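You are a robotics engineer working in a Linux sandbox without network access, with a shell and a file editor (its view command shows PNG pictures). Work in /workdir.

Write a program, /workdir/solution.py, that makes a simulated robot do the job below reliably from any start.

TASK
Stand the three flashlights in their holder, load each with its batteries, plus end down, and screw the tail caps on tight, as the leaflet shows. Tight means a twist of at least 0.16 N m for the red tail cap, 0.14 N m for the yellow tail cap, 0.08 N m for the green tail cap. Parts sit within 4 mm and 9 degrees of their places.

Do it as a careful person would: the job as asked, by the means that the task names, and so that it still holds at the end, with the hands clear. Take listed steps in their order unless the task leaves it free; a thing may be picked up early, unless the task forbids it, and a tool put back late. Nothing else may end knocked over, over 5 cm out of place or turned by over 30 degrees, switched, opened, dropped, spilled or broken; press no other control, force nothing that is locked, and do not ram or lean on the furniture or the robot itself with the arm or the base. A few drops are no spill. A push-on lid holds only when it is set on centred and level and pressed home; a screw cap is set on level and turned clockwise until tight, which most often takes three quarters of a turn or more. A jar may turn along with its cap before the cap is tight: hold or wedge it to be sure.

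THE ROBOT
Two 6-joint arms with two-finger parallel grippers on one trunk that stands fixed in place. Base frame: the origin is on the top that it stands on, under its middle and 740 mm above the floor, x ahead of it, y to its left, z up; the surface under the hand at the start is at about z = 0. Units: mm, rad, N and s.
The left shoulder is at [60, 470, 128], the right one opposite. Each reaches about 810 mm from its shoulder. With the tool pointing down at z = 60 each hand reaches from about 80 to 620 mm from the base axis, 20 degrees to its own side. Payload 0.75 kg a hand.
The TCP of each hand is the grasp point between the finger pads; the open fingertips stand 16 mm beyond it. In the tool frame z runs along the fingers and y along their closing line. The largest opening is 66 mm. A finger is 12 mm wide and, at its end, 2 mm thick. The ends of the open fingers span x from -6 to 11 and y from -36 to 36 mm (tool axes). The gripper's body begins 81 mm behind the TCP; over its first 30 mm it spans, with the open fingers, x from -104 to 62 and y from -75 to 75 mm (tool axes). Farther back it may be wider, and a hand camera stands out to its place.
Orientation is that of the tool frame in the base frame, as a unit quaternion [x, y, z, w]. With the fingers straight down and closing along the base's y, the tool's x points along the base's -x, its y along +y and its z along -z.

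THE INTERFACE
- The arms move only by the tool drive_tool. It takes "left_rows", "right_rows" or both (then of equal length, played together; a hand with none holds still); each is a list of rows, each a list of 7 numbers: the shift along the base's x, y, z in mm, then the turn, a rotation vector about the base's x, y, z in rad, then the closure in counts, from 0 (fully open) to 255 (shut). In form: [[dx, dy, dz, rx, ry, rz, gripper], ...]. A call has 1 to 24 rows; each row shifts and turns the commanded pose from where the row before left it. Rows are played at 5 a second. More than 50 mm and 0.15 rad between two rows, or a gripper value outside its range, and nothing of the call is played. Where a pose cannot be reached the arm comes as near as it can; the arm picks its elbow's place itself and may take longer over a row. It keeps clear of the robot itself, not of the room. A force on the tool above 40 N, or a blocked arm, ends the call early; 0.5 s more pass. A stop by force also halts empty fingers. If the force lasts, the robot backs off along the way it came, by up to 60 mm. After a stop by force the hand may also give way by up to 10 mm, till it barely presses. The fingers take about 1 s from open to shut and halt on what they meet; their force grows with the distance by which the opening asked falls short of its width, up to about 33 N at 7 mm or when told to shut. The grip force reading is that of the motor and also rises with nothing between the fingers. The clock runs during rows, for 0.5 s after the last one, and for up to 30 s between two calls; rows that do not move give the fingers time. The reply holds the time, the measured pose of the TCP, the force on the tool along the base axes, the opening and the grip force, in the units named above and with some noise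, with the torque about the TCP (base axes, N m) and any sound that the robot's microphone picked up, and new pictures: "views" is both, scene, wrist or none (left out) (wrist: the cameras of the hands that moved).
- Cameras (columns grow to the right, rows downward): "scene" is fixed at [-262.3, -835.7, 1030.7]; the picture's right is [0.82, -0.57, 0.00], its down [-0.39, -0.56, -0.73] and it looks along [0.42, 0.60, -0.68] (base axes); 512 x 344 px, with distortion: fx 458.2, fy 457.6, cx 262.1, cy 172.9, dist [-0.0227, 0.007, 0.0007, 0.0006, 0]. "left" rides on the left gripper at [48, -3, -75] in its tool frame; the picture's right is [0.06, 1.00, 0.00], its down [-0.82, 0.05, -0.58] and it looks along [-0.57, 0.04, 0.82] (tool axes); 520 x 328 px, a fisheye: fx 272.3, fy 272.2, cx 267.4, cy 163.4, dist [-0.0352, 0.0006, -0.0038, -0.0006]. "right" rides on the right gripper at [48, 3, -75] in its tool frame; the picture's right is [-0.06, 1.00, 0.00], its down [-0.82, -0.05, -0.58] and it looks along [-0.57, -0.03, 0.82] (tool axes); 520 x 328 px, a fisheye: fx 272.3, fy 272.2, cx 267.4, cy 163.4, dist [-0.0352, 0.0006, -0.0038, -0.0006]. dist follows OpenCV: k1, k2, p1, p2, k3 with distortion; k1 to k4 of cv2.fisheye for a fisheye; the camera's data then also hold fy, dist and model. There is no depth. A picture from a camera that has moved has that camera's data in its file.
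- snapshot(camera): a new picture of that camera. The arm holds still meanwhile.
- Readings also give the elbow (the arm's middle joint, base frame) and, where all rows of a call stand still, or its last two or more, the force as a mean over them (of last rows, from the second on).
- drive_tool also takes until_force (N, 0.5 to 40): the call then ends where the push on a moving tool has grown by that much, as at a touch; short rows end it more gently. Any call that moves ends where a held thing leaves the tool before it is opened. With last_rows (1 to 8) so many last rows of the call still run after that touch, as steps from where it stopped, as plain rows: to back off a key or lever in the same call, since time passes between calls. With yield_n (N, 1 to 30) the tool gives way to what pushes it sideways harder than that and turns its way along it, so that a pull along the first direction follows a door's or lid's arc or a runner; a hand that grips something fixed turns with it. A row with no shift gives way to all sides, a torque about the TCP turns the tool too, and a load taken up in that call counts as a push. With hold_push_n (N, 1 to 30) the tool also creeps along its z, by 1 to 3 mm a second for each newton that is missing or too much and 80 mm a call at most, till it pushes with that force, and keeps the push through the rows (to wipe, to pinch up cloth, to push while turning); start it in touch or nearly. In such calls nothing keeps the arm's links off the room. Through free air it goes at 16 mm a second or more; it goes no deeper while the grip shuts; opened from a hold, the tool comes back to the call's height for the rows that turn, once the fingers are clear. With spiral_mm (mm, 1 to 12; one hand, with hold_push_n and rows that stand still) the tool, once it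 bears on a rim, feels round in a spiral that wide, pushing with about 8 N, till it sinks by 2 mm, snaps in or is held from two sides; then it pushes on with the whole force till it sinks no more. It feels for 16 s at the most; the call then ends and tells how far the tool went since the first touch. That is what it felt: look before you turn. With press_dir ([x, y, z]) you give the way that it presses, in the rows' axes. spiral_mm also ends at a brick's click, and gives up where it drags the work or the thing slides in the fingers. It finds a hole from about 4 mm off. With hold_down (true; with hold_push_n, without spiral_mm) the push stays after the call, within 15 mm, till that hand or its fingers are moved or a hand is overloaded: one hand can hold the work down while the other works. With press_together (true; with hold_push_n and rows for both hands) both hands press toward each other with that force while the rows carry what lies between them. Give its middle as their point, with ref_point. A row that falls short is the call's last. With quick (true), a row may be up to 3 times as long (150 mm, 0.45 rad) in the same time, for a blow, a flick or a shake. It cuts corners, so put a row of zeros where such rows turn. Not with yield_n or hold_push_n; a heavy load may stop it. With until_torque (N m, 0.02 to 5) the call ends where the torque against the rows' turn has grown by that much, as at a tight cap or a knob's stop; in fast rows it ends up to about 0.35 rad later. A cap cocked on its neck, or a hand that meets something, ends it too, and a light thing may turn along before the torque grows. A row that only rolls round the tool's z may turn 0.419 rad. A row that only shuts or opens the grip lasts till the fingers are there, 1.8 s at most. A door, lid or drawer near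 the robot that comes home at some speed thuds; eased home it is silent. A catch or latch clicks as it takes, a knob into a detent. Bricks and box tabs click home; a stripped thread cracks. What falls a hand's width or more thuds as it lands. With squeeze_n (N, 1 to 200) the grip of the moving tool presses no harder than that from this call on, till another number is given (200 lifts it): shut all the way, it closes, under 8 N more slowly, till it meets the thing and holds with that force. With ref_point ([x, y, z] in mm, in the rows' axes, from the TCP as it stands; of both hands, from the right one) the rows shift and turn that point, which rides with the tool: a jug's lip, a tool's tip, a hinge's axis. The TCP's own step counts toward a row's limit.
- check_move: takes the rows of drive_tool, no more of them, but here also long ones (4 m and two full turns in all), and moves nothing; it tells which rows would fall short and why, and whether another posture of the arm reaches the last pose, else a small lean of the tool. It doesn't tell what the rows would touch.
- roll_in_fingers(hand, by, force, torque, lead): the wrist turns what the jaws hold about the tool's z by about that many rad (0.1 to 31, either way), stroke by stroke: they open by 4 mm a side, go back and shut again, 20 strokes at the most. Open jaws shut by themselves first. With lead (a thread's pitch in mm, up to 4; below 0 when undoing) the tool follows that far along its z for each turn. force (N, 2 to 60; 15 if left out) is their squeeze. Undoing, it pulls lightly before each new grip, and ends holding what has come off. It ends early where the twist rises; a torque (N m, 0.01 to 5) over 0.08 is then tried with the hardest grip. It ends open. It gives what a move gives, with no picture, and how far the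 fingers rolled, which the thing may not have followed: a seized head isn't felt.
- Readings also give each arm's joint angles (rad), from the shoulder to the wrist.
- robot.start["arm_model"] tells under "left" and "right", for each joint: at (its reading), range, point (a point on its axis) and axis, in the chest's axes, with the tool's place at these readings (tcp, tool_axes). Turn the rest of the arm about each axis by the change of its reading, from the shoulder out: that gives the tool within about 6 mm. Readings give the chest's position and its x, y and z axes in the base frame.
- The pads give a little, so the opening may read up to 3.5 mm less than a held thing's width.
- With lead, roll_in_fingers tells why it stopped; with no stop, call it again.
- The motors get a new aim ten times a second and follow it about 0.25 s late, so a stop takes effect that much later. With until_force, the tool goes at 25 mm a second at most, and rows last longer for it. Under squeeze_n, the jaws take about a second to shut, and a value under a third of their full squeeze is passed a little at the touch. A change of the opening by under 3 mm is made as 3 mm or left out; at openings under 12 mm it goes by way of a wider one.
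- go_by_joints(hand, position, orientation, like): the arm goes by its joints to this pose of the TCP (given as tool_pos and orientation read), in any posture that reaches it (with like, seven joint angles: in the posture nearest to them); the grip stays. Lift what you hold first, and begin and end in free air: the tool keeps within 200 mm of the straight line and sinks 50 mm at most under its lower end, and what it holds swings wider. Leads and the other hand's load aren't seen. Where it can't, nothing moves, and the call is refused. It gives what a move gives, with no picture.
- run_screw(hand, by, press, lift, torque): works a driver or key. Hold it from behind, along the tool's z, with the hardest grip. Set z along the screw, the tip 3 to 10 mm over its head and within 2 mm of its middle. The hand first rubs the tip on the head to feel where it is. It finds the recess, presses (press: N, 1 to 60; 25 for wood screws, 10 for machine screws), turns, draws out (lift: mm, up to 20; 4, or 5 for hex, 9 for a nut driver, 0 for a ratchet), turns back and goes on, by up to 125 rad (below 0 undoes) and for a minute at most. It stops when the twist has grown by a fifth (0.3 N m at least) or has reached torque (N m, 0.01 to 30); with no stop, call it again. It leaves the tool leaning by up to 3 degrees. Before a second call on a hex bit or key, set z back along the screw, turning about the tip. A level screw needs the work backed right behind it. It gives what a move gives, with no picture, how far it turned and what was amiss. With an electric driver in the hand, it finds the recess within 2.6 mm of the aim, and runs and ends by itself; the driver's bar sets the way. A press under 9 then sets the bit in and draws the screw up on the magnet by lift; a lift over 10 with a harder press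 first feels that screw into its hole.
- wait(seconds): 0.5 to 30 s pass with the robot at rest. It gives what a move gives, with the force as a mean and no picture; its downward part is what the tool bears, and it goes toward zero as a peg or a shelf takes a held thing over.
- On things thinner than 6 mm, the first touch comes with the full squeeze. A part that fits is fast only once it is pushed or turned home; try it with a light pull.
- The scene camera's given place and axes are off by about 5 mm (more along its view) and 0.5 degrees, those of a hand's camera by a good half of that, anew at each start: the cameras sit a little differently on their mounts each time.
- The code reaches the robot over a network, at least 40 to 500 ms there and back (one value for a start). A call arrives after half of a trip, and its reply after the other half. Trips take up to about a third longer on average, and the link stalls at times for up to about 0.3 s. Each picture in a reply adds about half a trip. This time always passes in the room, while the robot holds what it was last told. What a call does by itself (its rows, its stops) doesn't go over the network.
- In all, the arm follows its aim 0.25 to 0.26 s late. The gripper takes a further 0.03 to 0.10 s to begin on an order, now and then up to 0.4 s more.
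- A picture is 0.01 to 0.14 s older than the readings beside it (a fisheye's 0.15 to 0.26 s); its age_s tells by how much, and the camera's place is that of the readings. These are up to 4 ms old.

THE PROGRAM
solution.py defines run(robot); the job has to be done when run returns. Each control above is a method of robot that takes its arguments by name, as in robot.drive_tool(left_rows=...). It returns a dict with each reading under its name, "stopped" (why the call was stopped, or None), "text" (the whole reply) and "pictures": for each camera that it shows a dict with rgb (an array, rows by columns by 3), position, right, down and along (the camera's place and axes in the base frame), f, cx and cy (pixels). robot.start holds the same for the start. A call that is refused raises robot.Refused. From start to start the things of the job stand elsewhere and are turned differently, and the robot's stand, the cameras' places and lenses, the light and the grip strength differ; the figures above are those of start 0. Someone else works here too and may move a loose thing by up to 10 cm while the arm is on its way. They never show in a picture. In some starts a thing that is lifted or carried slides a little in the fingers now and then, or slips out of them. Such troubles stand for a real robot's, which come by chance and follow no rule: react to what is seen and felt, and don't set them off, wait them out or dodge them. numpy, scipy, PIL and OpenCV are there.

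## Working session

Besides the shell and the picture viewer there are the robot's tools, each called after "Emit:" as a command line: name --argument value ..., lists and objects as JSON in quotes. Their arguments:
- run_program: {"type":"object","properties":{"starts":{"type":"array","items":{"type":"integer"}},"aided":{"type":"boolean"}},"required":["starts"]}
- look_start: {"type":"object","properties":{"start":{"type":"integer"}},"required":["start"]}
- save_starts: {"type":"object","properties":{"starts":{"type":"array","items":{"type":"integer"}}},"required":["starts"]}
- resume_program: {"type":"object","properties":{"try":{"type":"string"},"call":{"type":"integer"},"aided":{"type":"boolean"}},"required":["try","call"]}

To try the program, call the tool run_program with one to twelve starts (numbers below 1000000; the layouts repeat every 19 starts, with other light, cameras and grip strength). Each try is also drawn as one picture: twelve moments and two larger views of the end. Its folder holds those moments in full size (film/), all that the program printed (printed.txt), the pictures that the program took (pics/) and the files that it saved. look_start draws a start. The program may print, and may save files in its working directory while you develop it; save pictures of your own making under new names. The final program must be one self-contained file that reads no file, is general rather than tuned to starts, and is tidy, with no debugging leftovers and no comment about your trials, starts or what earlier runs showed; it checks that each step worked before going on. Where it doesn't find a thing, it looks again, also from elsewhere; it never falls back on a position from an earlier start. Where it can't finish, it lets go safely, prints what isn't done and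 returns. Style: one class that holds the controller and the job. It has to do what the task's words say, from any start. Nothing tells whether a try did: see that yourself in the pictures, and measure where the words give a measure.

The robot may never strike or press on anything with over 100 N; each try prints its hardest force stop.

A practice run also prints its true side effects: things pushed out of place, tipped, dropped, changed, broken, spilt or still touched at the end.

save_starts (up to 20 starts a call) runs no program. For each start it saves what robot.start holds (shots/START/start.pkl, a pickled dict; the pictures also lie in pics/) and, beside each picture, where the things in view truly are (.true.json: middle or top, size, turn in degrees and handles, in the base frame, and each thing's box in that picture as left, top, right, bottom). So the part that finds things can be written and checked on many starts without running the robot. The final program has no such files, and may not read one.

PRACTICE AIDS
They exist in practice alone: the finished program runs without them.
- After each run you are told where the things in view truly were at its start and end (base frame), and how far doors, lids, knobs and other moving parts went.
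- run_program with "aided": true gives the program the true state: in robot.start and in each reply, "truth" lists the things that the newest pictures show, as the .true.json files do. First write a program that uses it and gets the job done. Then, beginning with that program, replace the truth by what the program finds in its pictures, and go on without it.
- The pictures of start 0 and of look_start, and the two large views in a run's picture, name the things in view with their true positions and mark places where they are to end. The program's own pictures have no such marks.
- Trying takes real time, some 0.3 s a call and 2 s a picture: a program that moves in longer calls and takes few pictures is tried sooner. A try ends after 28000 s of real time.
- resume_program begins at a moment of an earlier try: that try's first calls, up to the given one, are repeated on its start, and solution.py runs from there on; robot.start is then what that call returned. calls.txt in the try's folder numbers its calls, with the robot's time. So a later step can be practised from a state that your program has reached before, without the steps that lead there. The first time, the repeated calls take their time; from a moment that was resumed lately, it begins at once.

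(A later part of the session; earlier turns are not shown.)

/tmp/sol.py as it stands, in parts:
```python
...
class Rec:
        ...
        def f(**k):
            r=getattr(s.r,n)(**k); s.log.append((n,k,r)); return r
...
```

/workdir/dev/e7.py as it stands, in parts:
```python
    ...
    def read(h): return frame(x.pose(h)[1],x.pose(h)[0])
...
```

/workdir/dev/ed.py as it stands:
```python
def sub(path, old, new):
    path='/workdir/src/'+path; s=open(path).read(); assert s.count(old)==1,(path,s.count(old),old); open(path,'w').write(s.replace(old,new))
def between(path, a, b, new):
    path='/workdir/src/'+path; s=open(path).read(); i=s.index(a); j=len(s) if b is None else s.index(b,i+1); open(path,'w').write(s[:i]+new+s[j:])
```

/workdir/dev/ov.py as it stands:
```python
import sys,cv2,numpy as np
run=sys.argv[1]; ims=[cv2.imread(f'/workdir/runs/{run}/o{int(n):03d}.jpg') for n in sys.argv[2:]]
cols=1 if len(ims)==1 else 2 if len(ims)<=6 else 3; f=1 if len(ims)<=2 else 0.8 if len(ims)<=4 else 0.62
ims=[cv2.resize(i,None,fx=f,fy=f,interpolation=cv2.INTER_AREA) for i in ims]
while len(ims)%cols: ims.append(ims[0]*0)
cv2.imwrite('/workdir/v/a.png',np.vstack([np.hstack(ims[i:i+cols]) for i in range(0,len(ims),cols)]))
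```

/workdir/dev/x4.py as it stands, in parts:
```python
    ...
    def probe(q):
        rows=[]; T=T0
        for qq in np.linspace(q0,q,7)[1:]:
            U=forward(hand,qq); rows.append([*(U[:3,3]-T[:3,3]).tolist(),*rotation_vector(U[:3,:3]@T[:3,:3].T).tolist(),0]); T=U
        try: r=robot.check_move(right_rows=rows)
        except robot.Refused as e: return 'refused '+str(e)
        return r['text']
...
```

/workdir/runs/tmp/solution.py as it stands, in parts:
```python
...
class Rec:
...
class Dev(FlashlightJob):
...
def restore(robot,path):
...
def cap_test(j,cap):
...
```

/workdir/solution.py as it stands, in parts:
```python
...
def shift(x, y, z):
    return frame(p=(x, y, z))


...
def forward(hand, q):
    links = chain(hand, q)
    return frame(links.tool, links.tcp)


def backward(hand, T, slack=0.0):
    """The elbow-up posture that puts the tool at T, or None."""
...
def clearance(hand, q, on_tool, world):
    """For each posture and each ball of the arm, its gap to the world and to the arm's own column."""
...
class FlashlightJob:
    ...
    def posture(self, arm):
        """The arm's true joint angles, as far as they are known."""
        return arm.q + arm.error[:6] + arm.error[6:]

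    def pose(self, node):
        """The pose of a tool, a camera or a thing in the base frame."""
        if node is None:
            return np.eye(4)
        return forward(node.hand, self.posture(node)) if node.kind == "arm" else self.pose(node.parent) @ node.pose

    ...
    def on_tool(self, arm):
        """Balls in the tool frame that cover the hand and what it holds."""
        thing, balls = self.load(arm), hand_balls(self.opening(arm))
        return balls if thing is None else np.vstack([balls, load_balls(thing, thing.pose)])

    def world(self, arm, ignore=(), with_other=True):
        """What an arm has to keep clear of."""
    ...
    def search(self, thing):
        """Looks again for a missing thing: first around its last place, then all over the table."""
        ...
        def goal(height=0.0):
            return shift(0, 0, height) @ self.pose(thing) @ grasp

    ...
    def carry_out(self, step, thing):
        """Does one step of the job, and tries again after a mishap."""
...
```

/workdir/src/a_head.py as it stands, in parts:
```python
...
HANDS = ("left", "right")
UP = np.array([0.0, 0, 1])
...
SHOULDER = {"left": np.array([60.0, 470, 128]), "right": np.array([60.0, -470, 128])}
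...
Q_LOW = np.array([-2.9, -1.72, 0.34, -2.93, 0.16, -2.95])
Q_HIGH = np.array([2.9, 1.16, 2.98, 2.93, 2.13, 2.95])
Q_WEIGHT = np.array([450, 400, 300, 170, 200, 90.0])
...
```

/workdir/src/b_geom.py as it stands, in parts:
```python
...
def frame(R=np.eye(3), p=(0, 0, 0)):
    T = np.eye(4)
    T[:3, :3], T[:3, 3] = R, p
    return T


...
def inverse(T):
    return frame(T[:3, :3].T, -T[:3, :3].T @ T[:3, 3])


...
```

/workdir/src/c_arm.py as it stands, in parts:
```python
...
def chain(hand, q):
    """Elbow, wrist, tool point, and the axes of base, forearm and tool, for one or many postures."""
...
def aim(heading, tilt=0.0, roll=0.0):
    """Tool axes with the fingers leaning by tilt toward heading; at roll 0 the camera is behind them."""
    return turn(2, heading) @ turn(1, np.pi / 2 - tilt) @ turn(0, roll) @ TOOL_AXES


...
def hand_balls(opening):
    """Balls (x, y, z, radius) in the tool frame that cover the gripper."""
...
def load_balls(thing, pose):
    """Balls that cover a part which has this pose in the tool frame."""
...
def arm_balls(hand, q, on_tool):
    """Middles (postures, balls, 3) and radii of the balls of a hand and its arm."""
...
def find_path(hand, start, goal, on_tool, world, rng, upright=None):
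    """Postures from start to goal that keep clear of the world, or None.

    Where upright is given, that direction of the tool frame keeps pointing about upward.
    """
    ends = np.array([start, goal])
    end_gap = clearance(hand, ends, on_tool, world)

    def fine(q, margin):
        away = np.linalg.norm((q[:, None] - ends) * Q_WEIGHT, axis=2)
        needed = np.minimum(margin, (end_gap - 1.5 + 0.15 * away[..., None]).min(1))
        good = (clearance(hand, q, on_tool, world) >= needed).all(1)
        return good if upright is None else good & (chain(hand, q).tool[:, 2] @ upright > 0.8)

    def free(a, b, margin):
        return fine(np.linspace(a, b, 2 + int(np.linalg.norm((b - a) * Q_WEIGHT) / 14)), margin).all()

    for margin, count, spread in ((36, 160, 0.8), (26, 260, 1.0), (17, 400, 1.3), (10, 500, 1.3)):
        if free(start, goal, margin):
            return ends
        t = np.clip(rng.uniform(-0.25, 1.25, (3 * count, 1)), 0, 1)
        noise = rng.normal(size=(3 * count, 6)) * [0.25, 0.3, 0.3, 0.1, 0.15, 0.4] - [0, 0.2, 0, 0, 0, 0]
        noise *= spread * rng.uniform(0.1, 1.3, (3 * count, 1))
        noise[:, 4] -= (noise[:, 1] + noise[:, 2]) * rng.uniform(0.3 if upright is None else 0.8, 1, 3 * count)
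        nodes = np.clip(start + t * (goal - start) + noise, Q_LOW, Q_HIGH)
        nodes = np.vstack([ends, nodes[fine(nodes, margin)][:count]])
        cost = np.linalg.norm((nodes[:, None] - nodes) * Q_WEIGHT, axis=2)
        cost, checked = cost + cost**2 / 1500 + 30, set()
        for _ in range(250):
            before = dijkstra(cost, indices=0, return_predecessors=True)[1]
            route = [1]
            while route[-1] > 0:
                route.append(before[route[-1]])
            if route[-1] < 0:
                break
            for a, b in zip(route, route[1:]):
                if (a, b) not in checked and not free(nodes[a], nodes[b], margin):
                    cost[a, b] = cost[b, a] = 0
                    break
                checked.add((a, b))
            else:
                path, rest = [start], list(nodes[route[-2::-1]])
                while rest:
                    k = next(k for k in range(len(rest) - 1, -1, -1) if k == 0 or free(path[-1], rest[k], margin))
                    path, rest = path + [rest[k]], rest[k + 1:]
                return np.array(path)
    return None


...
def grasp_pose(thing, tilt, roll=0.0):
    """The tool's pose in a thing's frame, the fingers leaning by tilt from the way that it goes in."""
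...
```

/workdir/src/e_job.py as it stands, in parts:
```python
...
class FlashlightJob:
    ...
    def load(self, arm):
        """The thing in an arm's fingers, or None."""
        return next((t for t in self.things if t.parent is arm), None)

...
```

View /workdir/v/a.png

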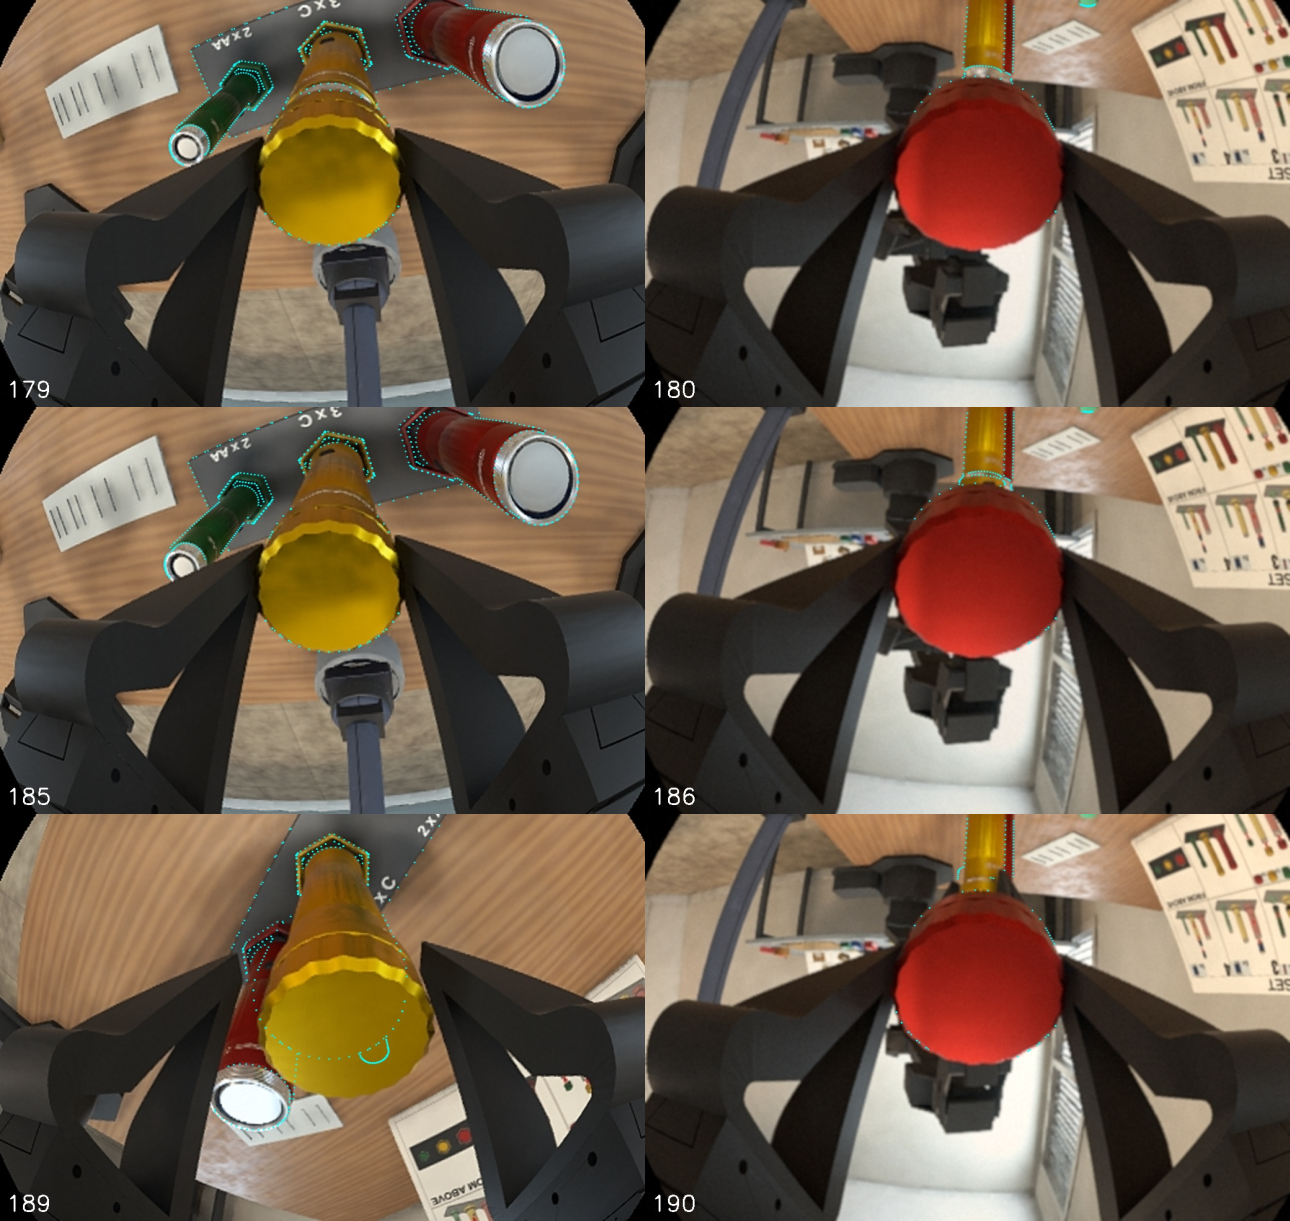

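```bash
cd /workdir && cat > dev/m3.py <<'E'
import sys,pickle,os,re,numpy as np, collections
src=''.join(open('/workdir/src/'+f).read() for f in sorted(os.listdir('/workdir/src')) if f.endswith('.py')); exec(src)
np.set_printoptions(suppress=True,linewidth=220,precision=2)
D=pickle.load(open('/workdir/runs/020_start2/probe.pkl','rb'))
q=np.array([d[0] for d in D]+[[.466,-.16,2.60,.53,1.15,.577]]); bad=np.array(['short' in t for _,t in D]+[True])
short=np.array([float((re.findall(r'short by ([\d.]+) mm',t) or [0])[-1]) for _,t in D]+[6])
L=chain('right',q); S=SHOULDER['right']; hb=hand_balls(66); n=len(hb)
P,r=arm_balls('right',q,hb)
def seg(P,a,b):
    d=b-a; t=np.clip(((P-a)*d).sum(-1)/(d*d).sum(-1),0,1); return np.linalg.norm(P-a-t[...,None]*d,axis=-1)
def score(g):
    o=np.argsort(g); b=bad[o]; err=np.cumsum(~b)+(b.sum()-np.cumsum(b)); k=err.argmin(); return err[k],g[o][k],g[bad].max(),(g[~bad]<g[bad].max()).sum()
for top in (-60,-30,0,30,60,100):
    for nm,sel in (('hand',slice(0,n)),('hand+fore',slice(0,n+8))):
        g=(seg(P[:,sel],S*[1,1,0],S+top*UP)-r[sel]).min(1); print(top,nm,score(g))
g=(seg(P[:,:n],S*[1,1,0],S+0*UP)-r[:n]).min(1)
u=(seg(P[:,:n],S[None,None],L.elbow[:,None])-r[:n]).min(1); print('upper',score(u))
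w=np.linalg.norm(L.wrist-S,axis=1); print('wrist',score(w))
for i in np.argsort(-g*bad)[:14]: print(round(g[i]),round(u[i]),round(w[i]),short[i],q[i],L.tcp[i].round(),hb[(seg(P[i,:n],S*[1,1,0],S)-r[:n]).argmin()])
E
python dev/m3.py
```

```text
-60 hand (np.int64(25), np.float64(85.31286516509378), np.float64(116.19297839226891), np.int64(36))
-60 hand+fore (np.int64(25), np.float64(85.31286516509378), np.float64(116.19297839226891), np.int64(36))
-30 hand (np.int64(28), np.float64(65.09523531461272), np.float64(116.19297839226891), np.int64(58))
-30 hand+fore (np.int64(28), np.float64(65.09523531461272), np.float64(116.19297839226891), np.int64(58))
0 hand (np.int64(28), np.float64(59.792651284771324), np.float64(116.19297839226891), np.int64(79))
0 hand+fore (np.int64(28), np.float64(59.792651284771324), np.float64(116.19297839226891), np.int64(80))
30 hand (np.int64(31), np.float64(59.35339489374259), np.float64(116.19297839226891), np.int64(95))
30 hand+fore (np.int64(32), np.float64(59.35339489374259), np.float64(116.19297839226891), np.int64(104))
60 hand (np.int64(42), np.float64(52.580597219323366), np.float64(116.19297839226891), np.int64(113))
60 hand+fore (np.int64(46), np.float64(45.67778546206196), np.float64(116.19297839226891), np.int64(135))
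100 hand (np.int64(49), np.float64(48.7590621443571), np.float64(116.19297839226891), np.int64(131))
100 hand+fore (np.int64(62), np.float64(26.57966230123681), np.float64(116.19297839226891), np.int64(192))
upper (np.int64(34), np.float64(59.792651284771324), np.float64(125.27540296766969), np.int64(111))
wrist (np.int64(68), np.float64(176.3953533280953), np.float64(314.79067596023907), np.int64(304))
116 125 280 3.0 [ 0.68 -0.02  2.38  0.05  1.37 -1.18] [ 174. -367.   50.] [ 8.  34.7 14.   2. ]
109 109 153 6.0 [-0.16  0.22  2.83  1.49  1.2  -0.63] [ 231. -310.   35.] [ 14. -60. -95.  17.]
105 122 315 12.0 [ 1.01  0.37  2.24  0.02  1.66 -1.83] [ 128. -354.   42.] [ 0.  34.7 14.   2. ]
105 111 174 8.0 [ 0.82 -0.31  2.75 -1.25  0.56 -1.86] [ 298. -364.   51.] [ -80.    0. -104.   31.]
100 107 183 17.0 [-0.18  0.22  2.73 -1.05  1.29  0.84] [ 128. -652.   40.] [ 45.  14. -96.  19.]
99 99 218 6.0 [ 0.47 -0.16  2.6   0.53  1.15  0.58] [ 141. -326.   41.] [ 14. -60. -95.  17.]
99 99 193 6.0 [-0.08 -0.26  2.69 -0.81  1.23  0.49] [ 170. -616.   71.] [ 45.  14. -96.  19.]
95 99 158 20.0 [ 1.02  0.1   2.81 -1.28  1.19 -2.75] [ 275. -457.   43.] [-14. -60. -95.  17.]
95 95 242 4.0 [ 0.69 -0.43  2.52  0.14  1.36 -2.58] [ 144. -365.   88.] [-19.   44.9 -52.   14. ]
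94 101 230 25.0 [ 0.05 -0.11  2.56 -0.21  1.18  2.33] [ 189. -502.   29.] [ -5.  -39.8 -12.    8. ]
92 98 164 18.0 [ 0.22  0.01  2.79  1.02  1.1  -1.32] [ 131. -299.   28.] [ 45. -14. -96.  19.]
89 88 175 11.0 [ 1.6   0.2   2.75 -1.09  1.16 -2.69] [ 219. -357.   21.] [-14. -60. -95.  17.]
88 105 250 30.0 [ 0.34  0.03  2.49 -0.17  1.29 -0.72] [ 186. -460.   27.] [ 8.  34.7 14.   2. ]
88 105 171 11.0 [ 1.41  0.15  2.77 -1.21  1.3  -0.84] [ 256. -383.   55.] [ -80.    0. -104.   31.]
```

```bash
cd /workdir && cat >> dev/m3.py <<'E'
print('----'); res=[]
for R in (40,60,80,100):
  for H in (40,60,80,100,128,160):
    for kind in ('cyl','box'):
      for dx in (-20,0,20):
        loc=P[:,:n]-S*[1,1,0]-[dx,0,0]
        d=np.stack([np.hypot(loc[...,0],loc[...,1])-R,loc[...,2]-H],-1) if kind=='cyl' else np.stack([abs(loc[...,0])-R,abs(loc[...,1])-R,loc[...,2]-H],-1)
        g1=(np.linalg.norm(np.maximum(d,0),axis=-1)+np.minimum(d.max(-1),0)-r[:n]).min(1)
        g2=(seg(P[:,:n],S*[1,1,0],S+60*UP)-r[:n]).min(1)
        for c in (40,60,75): s=score(np.minimum(g1,g2-c+g1[bad].max()*0+10)); res.append((s[3],s[0],R,H,kind,dx,c,round(s[1]),round(s[2])))
for x in sorted(res)[:10]: print(x)
E
python dev/m3.py | sed -n '/----/,$p' | sed 's/np.int64//g'
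```

```text
----
((14), (9), 100, 80, 'box', 0, 60, -6, -3)
((15), (9), 80, 60, 'box', 20, 40, 6, 17)
((15), (11), 100, 60, 'cyl', 0, 40, 11, 20)
((15), (12), 80, 60, 'box', 0, 40, 12, 20)
((15), (13), 60, 60, 'box', 20, 40, 21, 24)
((15), (14), 80, 80, 'box', 0, 40, 10, 14)
((18), (6), 80, 80, 'box', 20, 40, -3, 10)
((19), (12), 100, 60, 'cyl', 20, 40, 10, 17)
((20), (9), 100, 80, 'box', 20, 60, -14, -3)
((20), (11), 80, 80, 'box', 20, 60, -6, 4)
```

```bash
cd /workdir && cat > dev/m4.py <<'E'
import sys,pickle,os,re,numpy as np, collections
src=''.join(open('/workdir/src/'+f).read() for f in sorted(os.listdir('/workdir/src')) if f.endswith('.py')); exec(src)
np.set_printoptions(suppress=True,linewidth=220,precision=1)
for run in sys.argv[1:]:
    L=pickle.load(open(f'/workdir/runs/{run}/log.pkl','rb')); print(run); grip={'left':0,'right':0}; last=L[0][2]; seen=[]
    for i,(n,k,r) in enumerate(L):
        if 'truth' in r and r['truth']: seen=r['truth']
        if n=='drive_tool':
            extra=[x for x in r['text'].split('\n') if x and not x.startswith(('left','right','chest','time'))]
            if extra: print('   ',i,extra)
            for h in HANDS:
                if h+'_rows' in k:
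                    g=k[h+'_rows'][-1][6]; p=np.array(r[h+'_tool_pos'])
                    if g==255 and grip[h]!=255 and p[2]<60: print(i,h[0],'close at',p,r[h+'_opening'])
                    if grip[h]==255 and g!=255 and p[2]>140 and last[h+'_opening']<33.5 and last[h+'_opening']>5:
                        c=[x for x in seen if 'cell' in x['name'] and x['centre'][2]>120]; c=sorted(c,key=lambda x:np.linalg.norm(x['centre']-p))[:1]
                        l=[x for x in seen if x['name'].endswith('flashlight')]; l=sorted(l,key=lambda x:np.linalg.norm((x['centre']-p)[:2]))[:1]
                        if c: print(i,h[0],'   open',round(r['time']-last['time'],1),'s',[(x['name'][:6],x['centre'],x['tilt']) for x in c+l])
                    grip[h]=g
            last=r
E
python dev/m4.py 019_start2 019_start7 019_start9 | cut -c1-170
```

```text
019_start2
234 l close at [270.2 206.8  30.1] 32.3
    264 ['heard: thud']
277 l close at [277.9 148.7  28.7] 32.0
314 l    open 3.2 s [('d cell', [314.0, 57.0, 146.0], 180), ('red fl', [313.0, 57.0, 94.0], 0)]
331 r close at [ 155.2 -278.6   27.2] 24.4
    351 ['heard: thud']
351 r    open 3.3 s [('d cell', [314.0, 57.0, 146.0], 180), ('yellow', [314.0, -33.0, 108.0], 0)]
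365 r close at [ 176.7 -232.6   22.3] 24.4
    415 ['heard: thud']
415 r    open 3.2 s [('c cell', [314.0, -34.0, 129.0], 180), ('yellow', [314.0, -33.0, 108.0], 0)]
435 r close at [ 136.7 -328.7   34.1] 23.4
    543 ['heard: thud', 'stopped in row 12 (right hand): the held thing left the tool; the commanded pose is now the measured one']
567 l close at [275.9 273.2  23.7] 17.8
577 l close at [275.4 273.4  24.9] 12.5
616 l    open 4.1 s [('c cell', [269.0, 13.0, 134.0], 170), ('green ', [258.0, -87.0, 83.0], 0)]
630 l close at [276.8 314.1  24.1] 12.5
657 l    open 3.7 s [('penlig', [258.0, -87.0, 129.0], 180), ('green ', [258.0, -87.0, 83.0], 0)]
671 l close at [ 91.4 228.   24.7] 47.9
738 l close at [182.1 -33.   23.2] 40.3
762 r close at [ 100.6 -137.4   21.3] 40.3
821 r close at [ 415.4 -296.5   20.5] 28.4
868 r    open 111.4 s [('penlig', [258.0, -88.0, 129.0], 180), ('green ', [258.0, -87.0, 83.0], 0)]
019_start7
148 l close at [263.8 236.2  26.7] 32.4
    173 ['heard: thud']
185 l close at [266.  179.6  20.5] 32.1
208 l    open 2.4 s [('d cell', [244.0, -99.0, 146.0], 180), ('red fl', [243.0, -99.0, 94.0], 0)]
224 r close at [ 383.8 -313.7   30.4] 24.6
    246 ['heard: thud']
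246 r    open 2.3 s [('d cell', [244.0, -99.0, 146.0], 180), ('yellow', [228.0, -10.0, 108.0], 0)]
259 r close at [ 406.3 -269.8   27. ] 24.6
    291 ['heard: thud']
291 r    open 2.3 s [('c cell', [227.0, -10.0, 129.0], 180), ('yellow', [228.0, -10.0, 108.0], 0)]
306 r close at [ 362.5 -360.1   28. ] 24.6
338 r    open 2.1 s [('c cell', [228.0, -9.0, 178.0], 180), ('yellow', [228.0, -10.0, 108.0], 0)]
352 l close at [267.5 328.7  21.9] 12.7
    385 ['heard: thud']
385 l    open 2.3 s [('c cell', [228.0, -9.0, 178.0], 180), ('green ', [215.0, 72.0, 83.0], 0)]
397 l close at [269.9 289.8  15.7] 17.8
408 l close at [269.9 290.9  18.6] 12.7
425 l    open 2.3 s [('penlig', [215.0, 72.0, 129.0], 180), ('green ', [215.0, 72.0, 83.0], 0)]
440 l close at [386.4  27.4  19.1] 47.0
451 r close at [  79.1 -139.7   22.1] 39.7
516 r close at [ 375.  -129.5   22.4] 28.6
019_start9
174 l close at [252.3 219.6  27.7] 32.2
    192 ['heard: thud']
204 l close at [262.1 160.8  25.9] 32.2
222 l    open 2.6 s [('d cell', [282.0, -39.0, 146.0], 180), ('red fl', [283.0, -38.0, 94.0], 0)]
235 r close at [ 249.4 -196.5   23.4] 24.4
    269 ['heard: thud']
269 r    open 2.2 s [('d cell', [282.0, -39.0, 146.0], 180), ('yellow', [196.0, -13.0, 108.0], 0)]
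282 r close at [ 234.8 -246.1   24.2] 24.4
    314 ['heard: thud']
314 r    open 2.3 s [('c cell', [195.0, -12.0, 129.0], 180), ('yellow', [196.0, -13.0, 108.0], 0)]
327 r close at [ 221.8 -295.3   21.4] 24.4
345 r    open 2.5 s [('c cell', [195.0, -12.0, 179.0], 180), ('yellow', [195.0, -13.0, 108.0], 0)]
357 l close at [247.4 308.7  22.9] 12.2
378 l    open 2.5 s [('c cell', [195.0, -12.0, 179.0], 180), ('green ', [116.0, 10.0, 83.0], 0)]
390 l close at [253.4 269.6  19.4] 17.5
400 l close at [252.9 270.4  20.3] 17.5
410 l close at [252.6 270.7  19.7] 17.5
420 l close at [253.1 271.2  19.7] 17.5
430 l close at [252.4 271.9  19.2] 17.5
440 l close at [252.6 269.7  19.7] 17.5
630 r close at [ 431.9 -239.3   19.8] 39.8
693 r close at [ 327.8 -156.6   18.8] 28.5
```

```bash
cd /workdir && cat > dev/m5.py <<'E'
import sys,pickle,os,re,numpy as np
src=''.join(open('/workdir/src/'+f).read() for f in sorted(os.listdir('/workdir/src')) if f.endswith('.py')); exec(src)
L=pickle.load(open('/workdir/runs/019_start7/log.pkl','rb'))
ims=[]
for i in (391,395,410): 
    im=L[i][2]['pictures']['left']['rgb']; ims.append(cv2.resize(im[:230,130:400],None,fx=2,fy=2,interpolation=cv2.INTER_CUBIC))
cv2.imwrite('/workdir/v/a.png',np.hstack(ims)[...,::-1])
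print([x for x in L[391][2]['truth'] if 'rest' in x['name'] or 'penl' in x['name']])
print([x for x in L[499][2].get('truth',[])+L[500][2]['truth'] if 'yellow' in x['name']])
E
python dev/m5.py; grep -n "on_red\|on_green\|on_yellow\|CHECK" runs/019_start2/notes.txt
```

```text
[{'name': 'penlight cell', 'centre': [215.0, 71.0, 79.0], 'size': [14.0, 14.0, 50.0], 'yaw': 113.0, 'tilt': 180, 'foot_top_z': [54.0, 104.0]}, {'name': 'penlight cell', 'centre': [257.0, 288.0, 12.0], 'size': [14.0, 14.0, 50.0], 'yaw': -88.0, 'tilt': 90, 'foot_top_z': [4.0, 20.0]}, {'name': 'battery rest', 'centre': [258.0, 248.0, 4.0], 'size': [198.0, 76.0, 8.0], 'yaw': -88.0, 'tilt': 0, 'foot_top_z': [0.0, 8.0]}]
[{'name': 'yellow flashlight', 'centre': [229.0, -10.0, 108.0], 'size': [44.0, 51.0, 196.0], 'yaw': 97.0, 'tilt': 0, 'foot_top_z': [10.0, 206.0]}, {'name': 'yellow tail cap', 'centre': [229.0, -10.0, 211.0], 'size': [41.0, 41.0, 24.0], 'yaw': -156.0, 'tilt': 0, 'foot_top_z': [199.0, 223.0]}, {'name': 'yellow flashlight', 'centre': [229.0, -10.0, 108.0], 'size': [44.0, 51.0, 196.0], 'yaw': 97.0, 'tilt': 0, 'foot_top_z': [10.0, 206.0]}, {'name': 'yellow tail cap', 'centre': [229.0, -10.0, 211.0], 'size': [41.0, 41.0, 24.0], 'yaw': -156.0, 'tilt': 0, 'foot_top_z': [199.0, 223.0]}]
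240:CHECK cells 660
268:CHECK on_red 707
333:CHECK on_yellow 794
391:CHECK on_green 855
```

View /workdir/v/a.png

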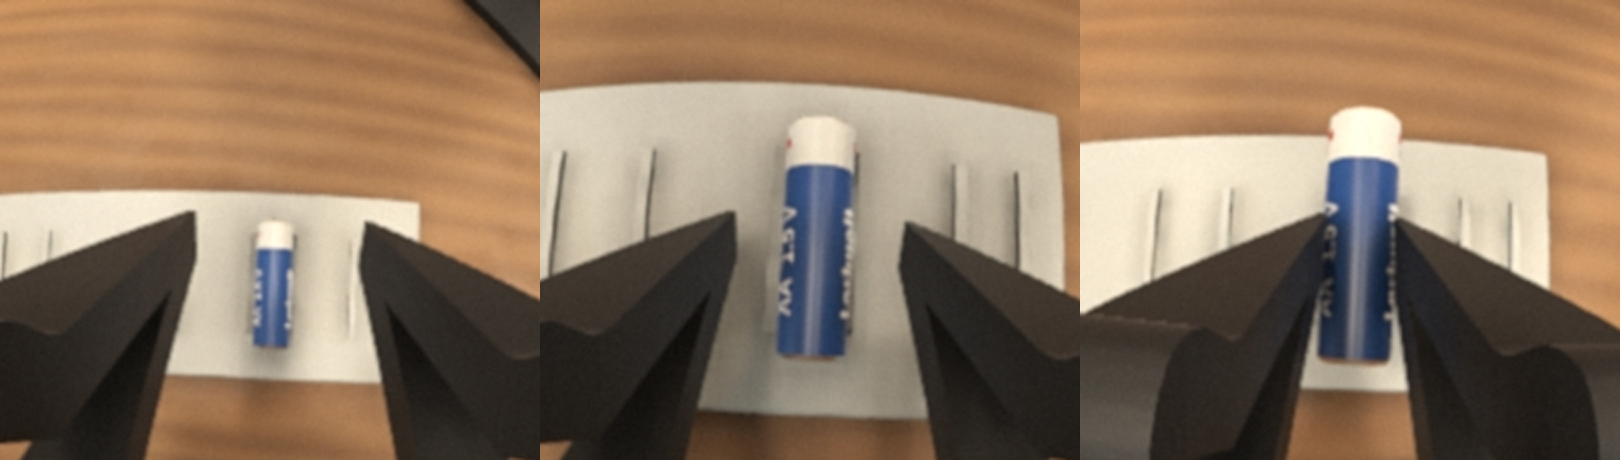

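```bash
cd /workdir && grep -A14 "CHECK cells" runs/019_start9/notes.txt | sed 's/sd \[[^]]*\] //' | cut -c1-200; grep -A7 "PICK green tail" runs/019_start9/notes.txt | cut -c1-200; python dev/ov.py 019_start9 $(grep -A6 "CHECK cells" runs/019_start9/notes.txt | grep -o '^ [0-9]*' | head -2)
```

```text
CHECK cells 441
PICK red tail cap left 803
 160 c444 l in tool [ 26.1 0.5 122.9] op 62.6 err [ 3.5 0.1 -0.3] tilt 0 rc0.28/0 rc+0.28/0 < g0.4,0.1  # hh0.00/0
FORGET red tail cap
MISHAP the red tail cap is not seen where it was expected
PICK red tail cap left 894
 161 c480 l in tool [ 27.1 2.2 129.3] op 62.8 err [ 3.4 -0.5 -0. ] tilt 0 rc0.32/0 rc+0.30/0 <  # hh0.00/0 rl0.00/0
FORGET red tail cap
MISHAP the red tail cap is not seen where it was expected
PICK red tail cap left 980
 162 c515 l in tool [ 26.4 -0.3 130.4] op 63.0 err [ 3.1 -1.6 -0.1] tilt 0 rc0.31/0 rc+0.31/0 <  # hh0.00/0 rl0.00/0
FORGET red tail cap
MISHAP the red tail cap is not seen where it was expected
PICK red tail cap left 1066
 163 c550 l in tool [ 25.7 1.2 129.1] op 63.0 err [ 3.3 -1.4 -0.1] tilt 0 rc0.28/0 rc+0.28/0 <  # hh0.00/0 rl0.00/0
PICK green tail cap right 1390
 198 c686 r in tool [-20.3 -4.3 130.1] op 54.5 err [ 2.7 -1. -0.3] tilt 0 gc1.00/1 <  # hh0.82/0 gl0.00/0
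 199 c689 r in tool [-0.6 -1. 61.2] op 54.5 err [ 2.8 -1. -0.3] tilt 0 gc0.90/0 < g3.6,-0.2 t2.2,-1.7  # hh0.94/1
 200 c691 r in tool [ 1.3 -0.1 34.2] op 54.5 err [ 2.9 -1. -0.3] tilt 0 gc0.94/1 < g0.4,2.2  # hh1.00/0
 201 c695 r in tool [-0.7 0.1 22. ] op 28.5 err [ 3.4 -0.8 -0.7] tilt 0 gc0.98/3 < g0.8,0.5 g4.7,1.3  # hh1.00/0
LINE green tail cap
MISHAP no free way was found for the right arm
LINE green tail cap
```

View /workdir/v/a.png

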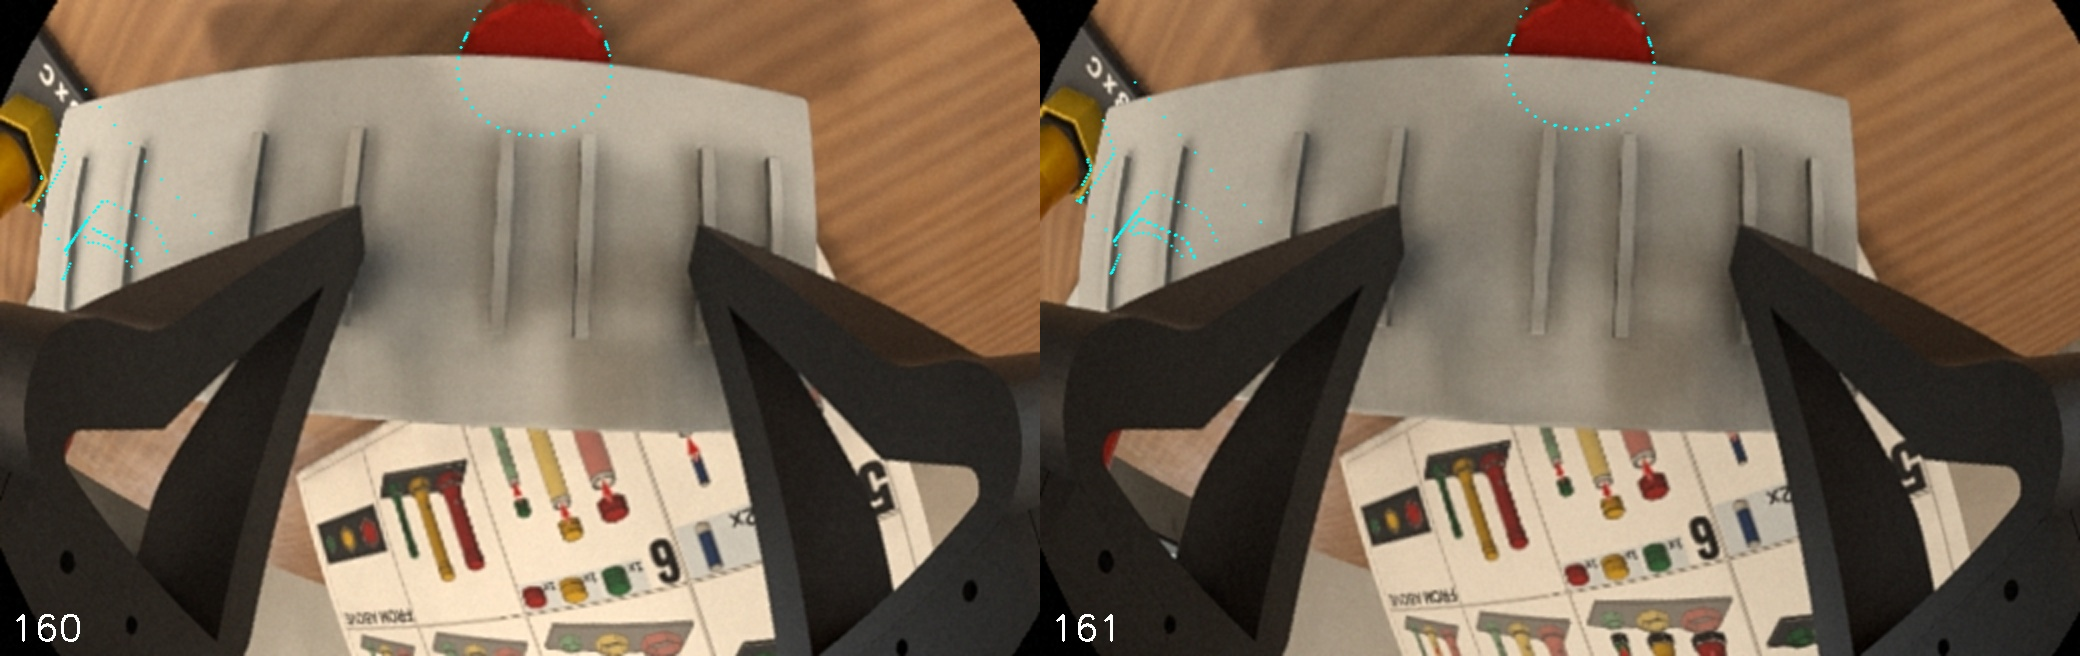

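```bash
cd /workdir && cat > dev/rr.py <<'E'
"""replay a run's own solution from a checkpoint: RUN name hook"""
import sys,pickle,os,re
run,name=sys.argv[1:3]; os.makedirs('/tmp/rp',exist_ok=True); os.chdir('/tmp/rp')
L=pickle.load(open(f'/workdir/runs/{run}/log.pkl','rb'))
at=int(re.search(f'CHECK {name} (\\d+)',open(f'/workdir/runs/{run}/notes.txt').read())[1])
class End(Exception): pass
class Replay:
    class Refused(Exception): pass
    def __init__(s): s.i=at; s.start=next(L[i][2] for i in range(at,-1,-1) if L[i][0]!='snapshot')
    def __getattr__(s,n):
        def f(**k):
            s.i+=1
            if s.i>=len(L) or L[s.i][0]!=n: raise End((s.i,n))
            return L[s.i][2]
        return f
exec(open(f'/workdir/runs/{run}/solution.py').read()); Rec.save=lambda s:None
j=restore(Replay(),f'/workdir/runs/{run}/{name}.pkl'); j.note=print
try: exec(open('/workdir/dev/'+sys.argv[3]).read())
except End as e: print('end',e)
E
cat > dev/h3.py <<'E'
_t=Dev.try_travel
def try_travel(s,arm,goal):
    r=_t(s,arm,goal)
    if not r:
        w=s.world(arm); ot=s.on_tool(arm); a=clearance(arm.hand,s.posture(arm),ot,w)[0]; b=clearance(arm.hand,goal,ot,w)[0]; al=clearance(arm.hand,goal,ot,s.world(arm,with_other=False))[0]
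        print('FAIL',arm.hand,s.posture(arm).round(2),goal.round(2),forward(arm.hand,goal)[:3,3],'start',a.min(),a.argmin(),'goal',b.min(),b.argmin(),'alone',al.min(),len(ot))
        P,rad=arm_balls(arm.hand,s.posture(arm),ot); print(np.sort(a)[:8],np.argsort(a)[:8]); 
        for z in (10,20,40,60): q=backward(arm.hand,shift(0,0,z)@s.pose(arm)); print(z,q is not None and np.sort(clearance(arm.hand,q,ot,w)[0])[:4])
        raise End
    return r
Dev.try_travel=try_travel
np.set_printoptions(precision=2)
for t in j.things:
    if t.kind=='cap': j.carry_out(lambda t:cap_test(j,t),t)
E
timeout 500 python dev/rr.py 019_start7 cells h3.py
```

```text
Traceback (most recent call last):
  File "/workdir/dev/rr.py", line 17, in <module>
    j=restore(Replay(),f'/workdir/runs/{run}/{name}.pkl'); j.note=print
  File "<string>", line 1580, in restore
FileNotFoundError: [Errno 2] No such file or directory: '/workdir/runs/<function run at 0x7f8e02b5b380>/cells.pkl'
```

```bash
cd /workdir && sed -i 's/^run,name=sys.argv/RUN,name=sys.argv/; s/{run}/{RUN}/g' dev/rr.py && timeout 500 python dev/rr.py 019_start7 cells h3.py
```

```text
FAIL left [-0.79  0.19  1.64 -0.95  1.49  1.85] [-0.93  0.74  0.75  0.    1.65  0.12] [386.68  32.81 132.71] start 31.33513724540734 1 goal 9.4823156773965 45 alone 65.32009222495093 46
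[31.34 33.64 35.15 37.11 44.19 46.01 50.85 55.11] [ 1  3  5  7  9 11  2  6]
10 [35.16 35.54 40.08 40.12]
20 [39.82 41.02 44.93 46.59]
40 [53.02 56.23 58.39 62.2 ]
60 [69.45 73.7  74.67 79.68]
end 
```

```bash
cd /workdir && sed -i 's/^        raise End$/        s.fails=getattr(s,"fails",0)+1\n        if s.load(arm) and s.fails>2: raise End/' dev/h3.py && timeout 500 python dev/rr.py 019_start7 cells h3.py | tail -13
```

```text
FAIL left [-0.93  0.76  0.96  0.    1.43  0.11] [-1.46  0.17  1.92 -0.01  1.04 -1.97] [100.38 100.29  64.67] start 39.7257553460451 56 goal 35.737183875025394 41 alone 35.737183875025394 64
[39.73 39.77 40.01 40.05 40.05 40.05 40.05 40.05] [56 58 54 51 47 49 46 48]
10 [49.73 49.77 50.01 50.05]
20 [59.73 59.77 60.01 60.05]
40 [61.43 72.33 79.73 79.77]
60 [62.29 73.09 86.51 89.16]
FAIL left [-0.93  0.76  0.96  0.    1.43  0.11] [-1.46  0.17  1.92 -0.01  1.04 -1.97] [100.38 100.29  64.67] start 39.7257553460451 56 goal 35.737183875025394 41 alone 35.737183875025394 64
[39.73 39.77 40.01 40.05 40.05 40.05 40.05 40.05] [56 58 54 51 47 49 46 48]
10 [49.73 49.77 50.01 50.05]
20 [59.73 59.77 60.01 60.05]
40 [61.43 72.33 79.73 79.77]
60 [62.29 73.09 86.51 89.16]
end 
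```

```bash
cd /workdir && cat > dev/h4.py <<'E'
import time
cur={}; exec(''.join(open('/workdir/src/'+f).read() for f in ('a_head.py','b_geom.py','c_arm.py')),cur)
rng=np.random.default_rng(3); cases=[]
cap=[t for t in j.things if t.kind=='cap'][0]
for arm in j.arms:
    w=j.world(arm,with_other=False); ot=np.vstack([hand_balls(49),load_balls(cap,inverse(grasp_pose(cap,0)))]); Q=[]
    while len(Q)<30:
        T=frame(aim(rng.uniform(0,6.3),rng.choice([0,0,0.4])),(rng.uniform(60,470),rng.uniform(-350,350),rng.uniform(55,75))); q=backward(arm.hand,T)
        if q is not None and clearance(arm.hand,q,ot,w).min()>12 and abs(T[1,3])<200: Q.append(q)
    cases+=[(arm.hand,a,b,ot,w) for a,b in zip(Q[::2],Q[1::2])]
    if arm.hand=='left': cases+=[('left',np.array([-0.93,0.76,0.96,0,1.43,0.11]),np.array([-1.46,0.17,1.92,-0.01,1.04,-1.97]),ot,w)]*2
for nm,f in (('old',find_path),('new',cur['find_path'])):
    if nm in sys.argv[4:]:
        t=time.time(); R=[f(*c,np.random.default_rng(i)) for i,c in enumerate(cases)]
        low=[min(clearance(c[0],np.linspace(a,b,30),c[3],c[4]).min() for a,b in zip(r,r[1:]))/min(36,clearance(c[0],r[[0,-1]],c[3],c[4]).min()) for r,c in zip(R,cases) if r is not None]
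        print(nm,'fail',sum(r is None for r in R),'of',len(R),'time',round(time.time()-t),'len',np.mean([np.linalg.norm(np.diff(r,axis=0)*Q_WEIGHT,axis=1).sum() for r in R if r is not None]).round(),np.percentile(low,[0,10,25,50]).round(2).tolist())
E
cd dev && python - <<'E'
from ed import *
sub('c_arm.py','''                    cost[a, b] = cost[b, a] = 0
''','''                    cost[a, b] = cost[b, a] = 0
                    cost[[a, b]] *= 1.15
                    cost[:, [a, b]] *= 1.15
''')
sub('c_arm.py','''        nodes = np.clip(start + t * (goal - start) + noise, Q_LOW, Q_HIGH)
''','''        nodes = np.clip(np.vstack([*(ends[:, None] + lifts), start + t * (goal - start) + noise]), Q_LOW, Q_HIGH)
''')
sub('c_arm.py','''    end_gap = clearance(hand, ends, on_tool, world)
''','''    end_gap = clearance(hand, ends, on_tool, world)
    lifts = np.array([[0, -a, -b, 0, a + b, 0] for a in (0.1, 0.2, 0.35, 0.55, 0.8) for b in a * np.array([-0.6, 0, 0.6])])
''')
E
cd .. && (timeout 500 python dev/rr.py 019_start7 cells h4.py old & timeout 500 python dev/rr.py 019_start7 cells h4.py new; wait)
```

```text
new fail 0 of 32 time 7 len 546.0 [1.0, 1.0, 1.0, 1.0]
old fail 10 of 32 time 69 len 441.0 [0.99, 1.0, 1.0, 1.0]
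```

```bash
cd /workdir && cat > dev/m6.py <<'E'
import sys,pickle,os,numpy as np
src=''.join(open('/workdir/src/'+f).read() for f in sorted(os.listdir('/workdir/src')) if f.endswith('.py')); exec(src)
np.set_printoptions(suppress=True,linewidth=220,precision=0)
for run,b in (('019_start2',418),('019_start7',480),('019_start9',430)):
  L=pickle.load(open(f'/workdir/runs/{run}/log.pkl','rb'))
  for hand in HANDS:
    rd=lambda r:frame(Rotation.from_quat(r[hand+'_orientation']).as_matrix(),r[hand+'_tool_pos']); cmd=rd(L[0][2]); X=[]
    for i,(n,k,r) in enumerate(L[:b]):
        for row in k.get(hand+'_rows',[]): cmd=frame(Rotation.from_rotvec(row[3:6]).as_matrix()@cmd[:3,:3],cmd[:3,3]+row[:3])
        if hand+'_rows' in k and not any(k[hand+'_rows'][-1][:6]):
            T=rd(r); X.append([*(1000*(backward(hand,cmd,1)-backward(hand,T,1))),np.linalg.norm(cmd[:3,3]-T[:3,3])])
    print(run,hand,*np.percentile(X,[0,3,50,97,100],axis=0))
E
python dev/m6.py
```

```text
019_start2 left [-16. -60. -24. -23. -53. -92.   1.] [-13. -52. -11. -10. -36. -20.   1.] [ -4. -10.  10.  13.  -8.  -6.   4.] [ 4. 24. 43. 22. 13. 29. 22.] [17. 27. 60. 86. 15. 30. 25.]
019_start2 right [-19. -51. -28. -37. -64. -50.   1.] [-12. -37. -22. -23. -46. -37.   2.] [  4.  10.  -3. -16.  -6.   5.   8.] [20. 54. 53. 23. 16. 27. 17.] [27. 58. 63. 30. 22. 34. 18.]
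019_start7 left [ -19.  -87.  -39.  -28. -108.  -19.    0.] [-16. -63. -25.  -9. -77. -17.   1.] [ -3.   1.   1.   2. -13.   0.   7.] [ 4. 39. 84. 19. 12. 28. 25.] [ 15.  42. 157.  28.  19.  40.  27.]
019_start7 right [-13. -71. -39. -41. -82. -35.   2.] [ -7. -63. -35. -23. -74. -23.   3.] [  6.  -3.  -1.  -4. -14.   4.   9.] [25. 39. 68. 12. 12. 28. 15.] [40. 41. 88. 28. 16. 45. 17.]
019_start9 left [-20. -71. -13. -33. -57. -66.   1.] [-15. -56.  -6. -26. -38. -26.   1.] [ -1.  -6.  12.   4. -14.   9.   7.] [ 5. 29. 55. 27.  2. 43. 20.] [25. 31. 61. 71. 14. 46. 27.]
019_start9 right [-17. -43. -62. -49. -50. -13.   1.] [-16. -35. -31. -26. -32.  -5.   3.] [ -7.   7. -16.  25.  -1.  21.   6.] [17. 55. 29. 39. 18. 54. 17.] [20. 58. 43. 44. 48. 92. 19.]
```

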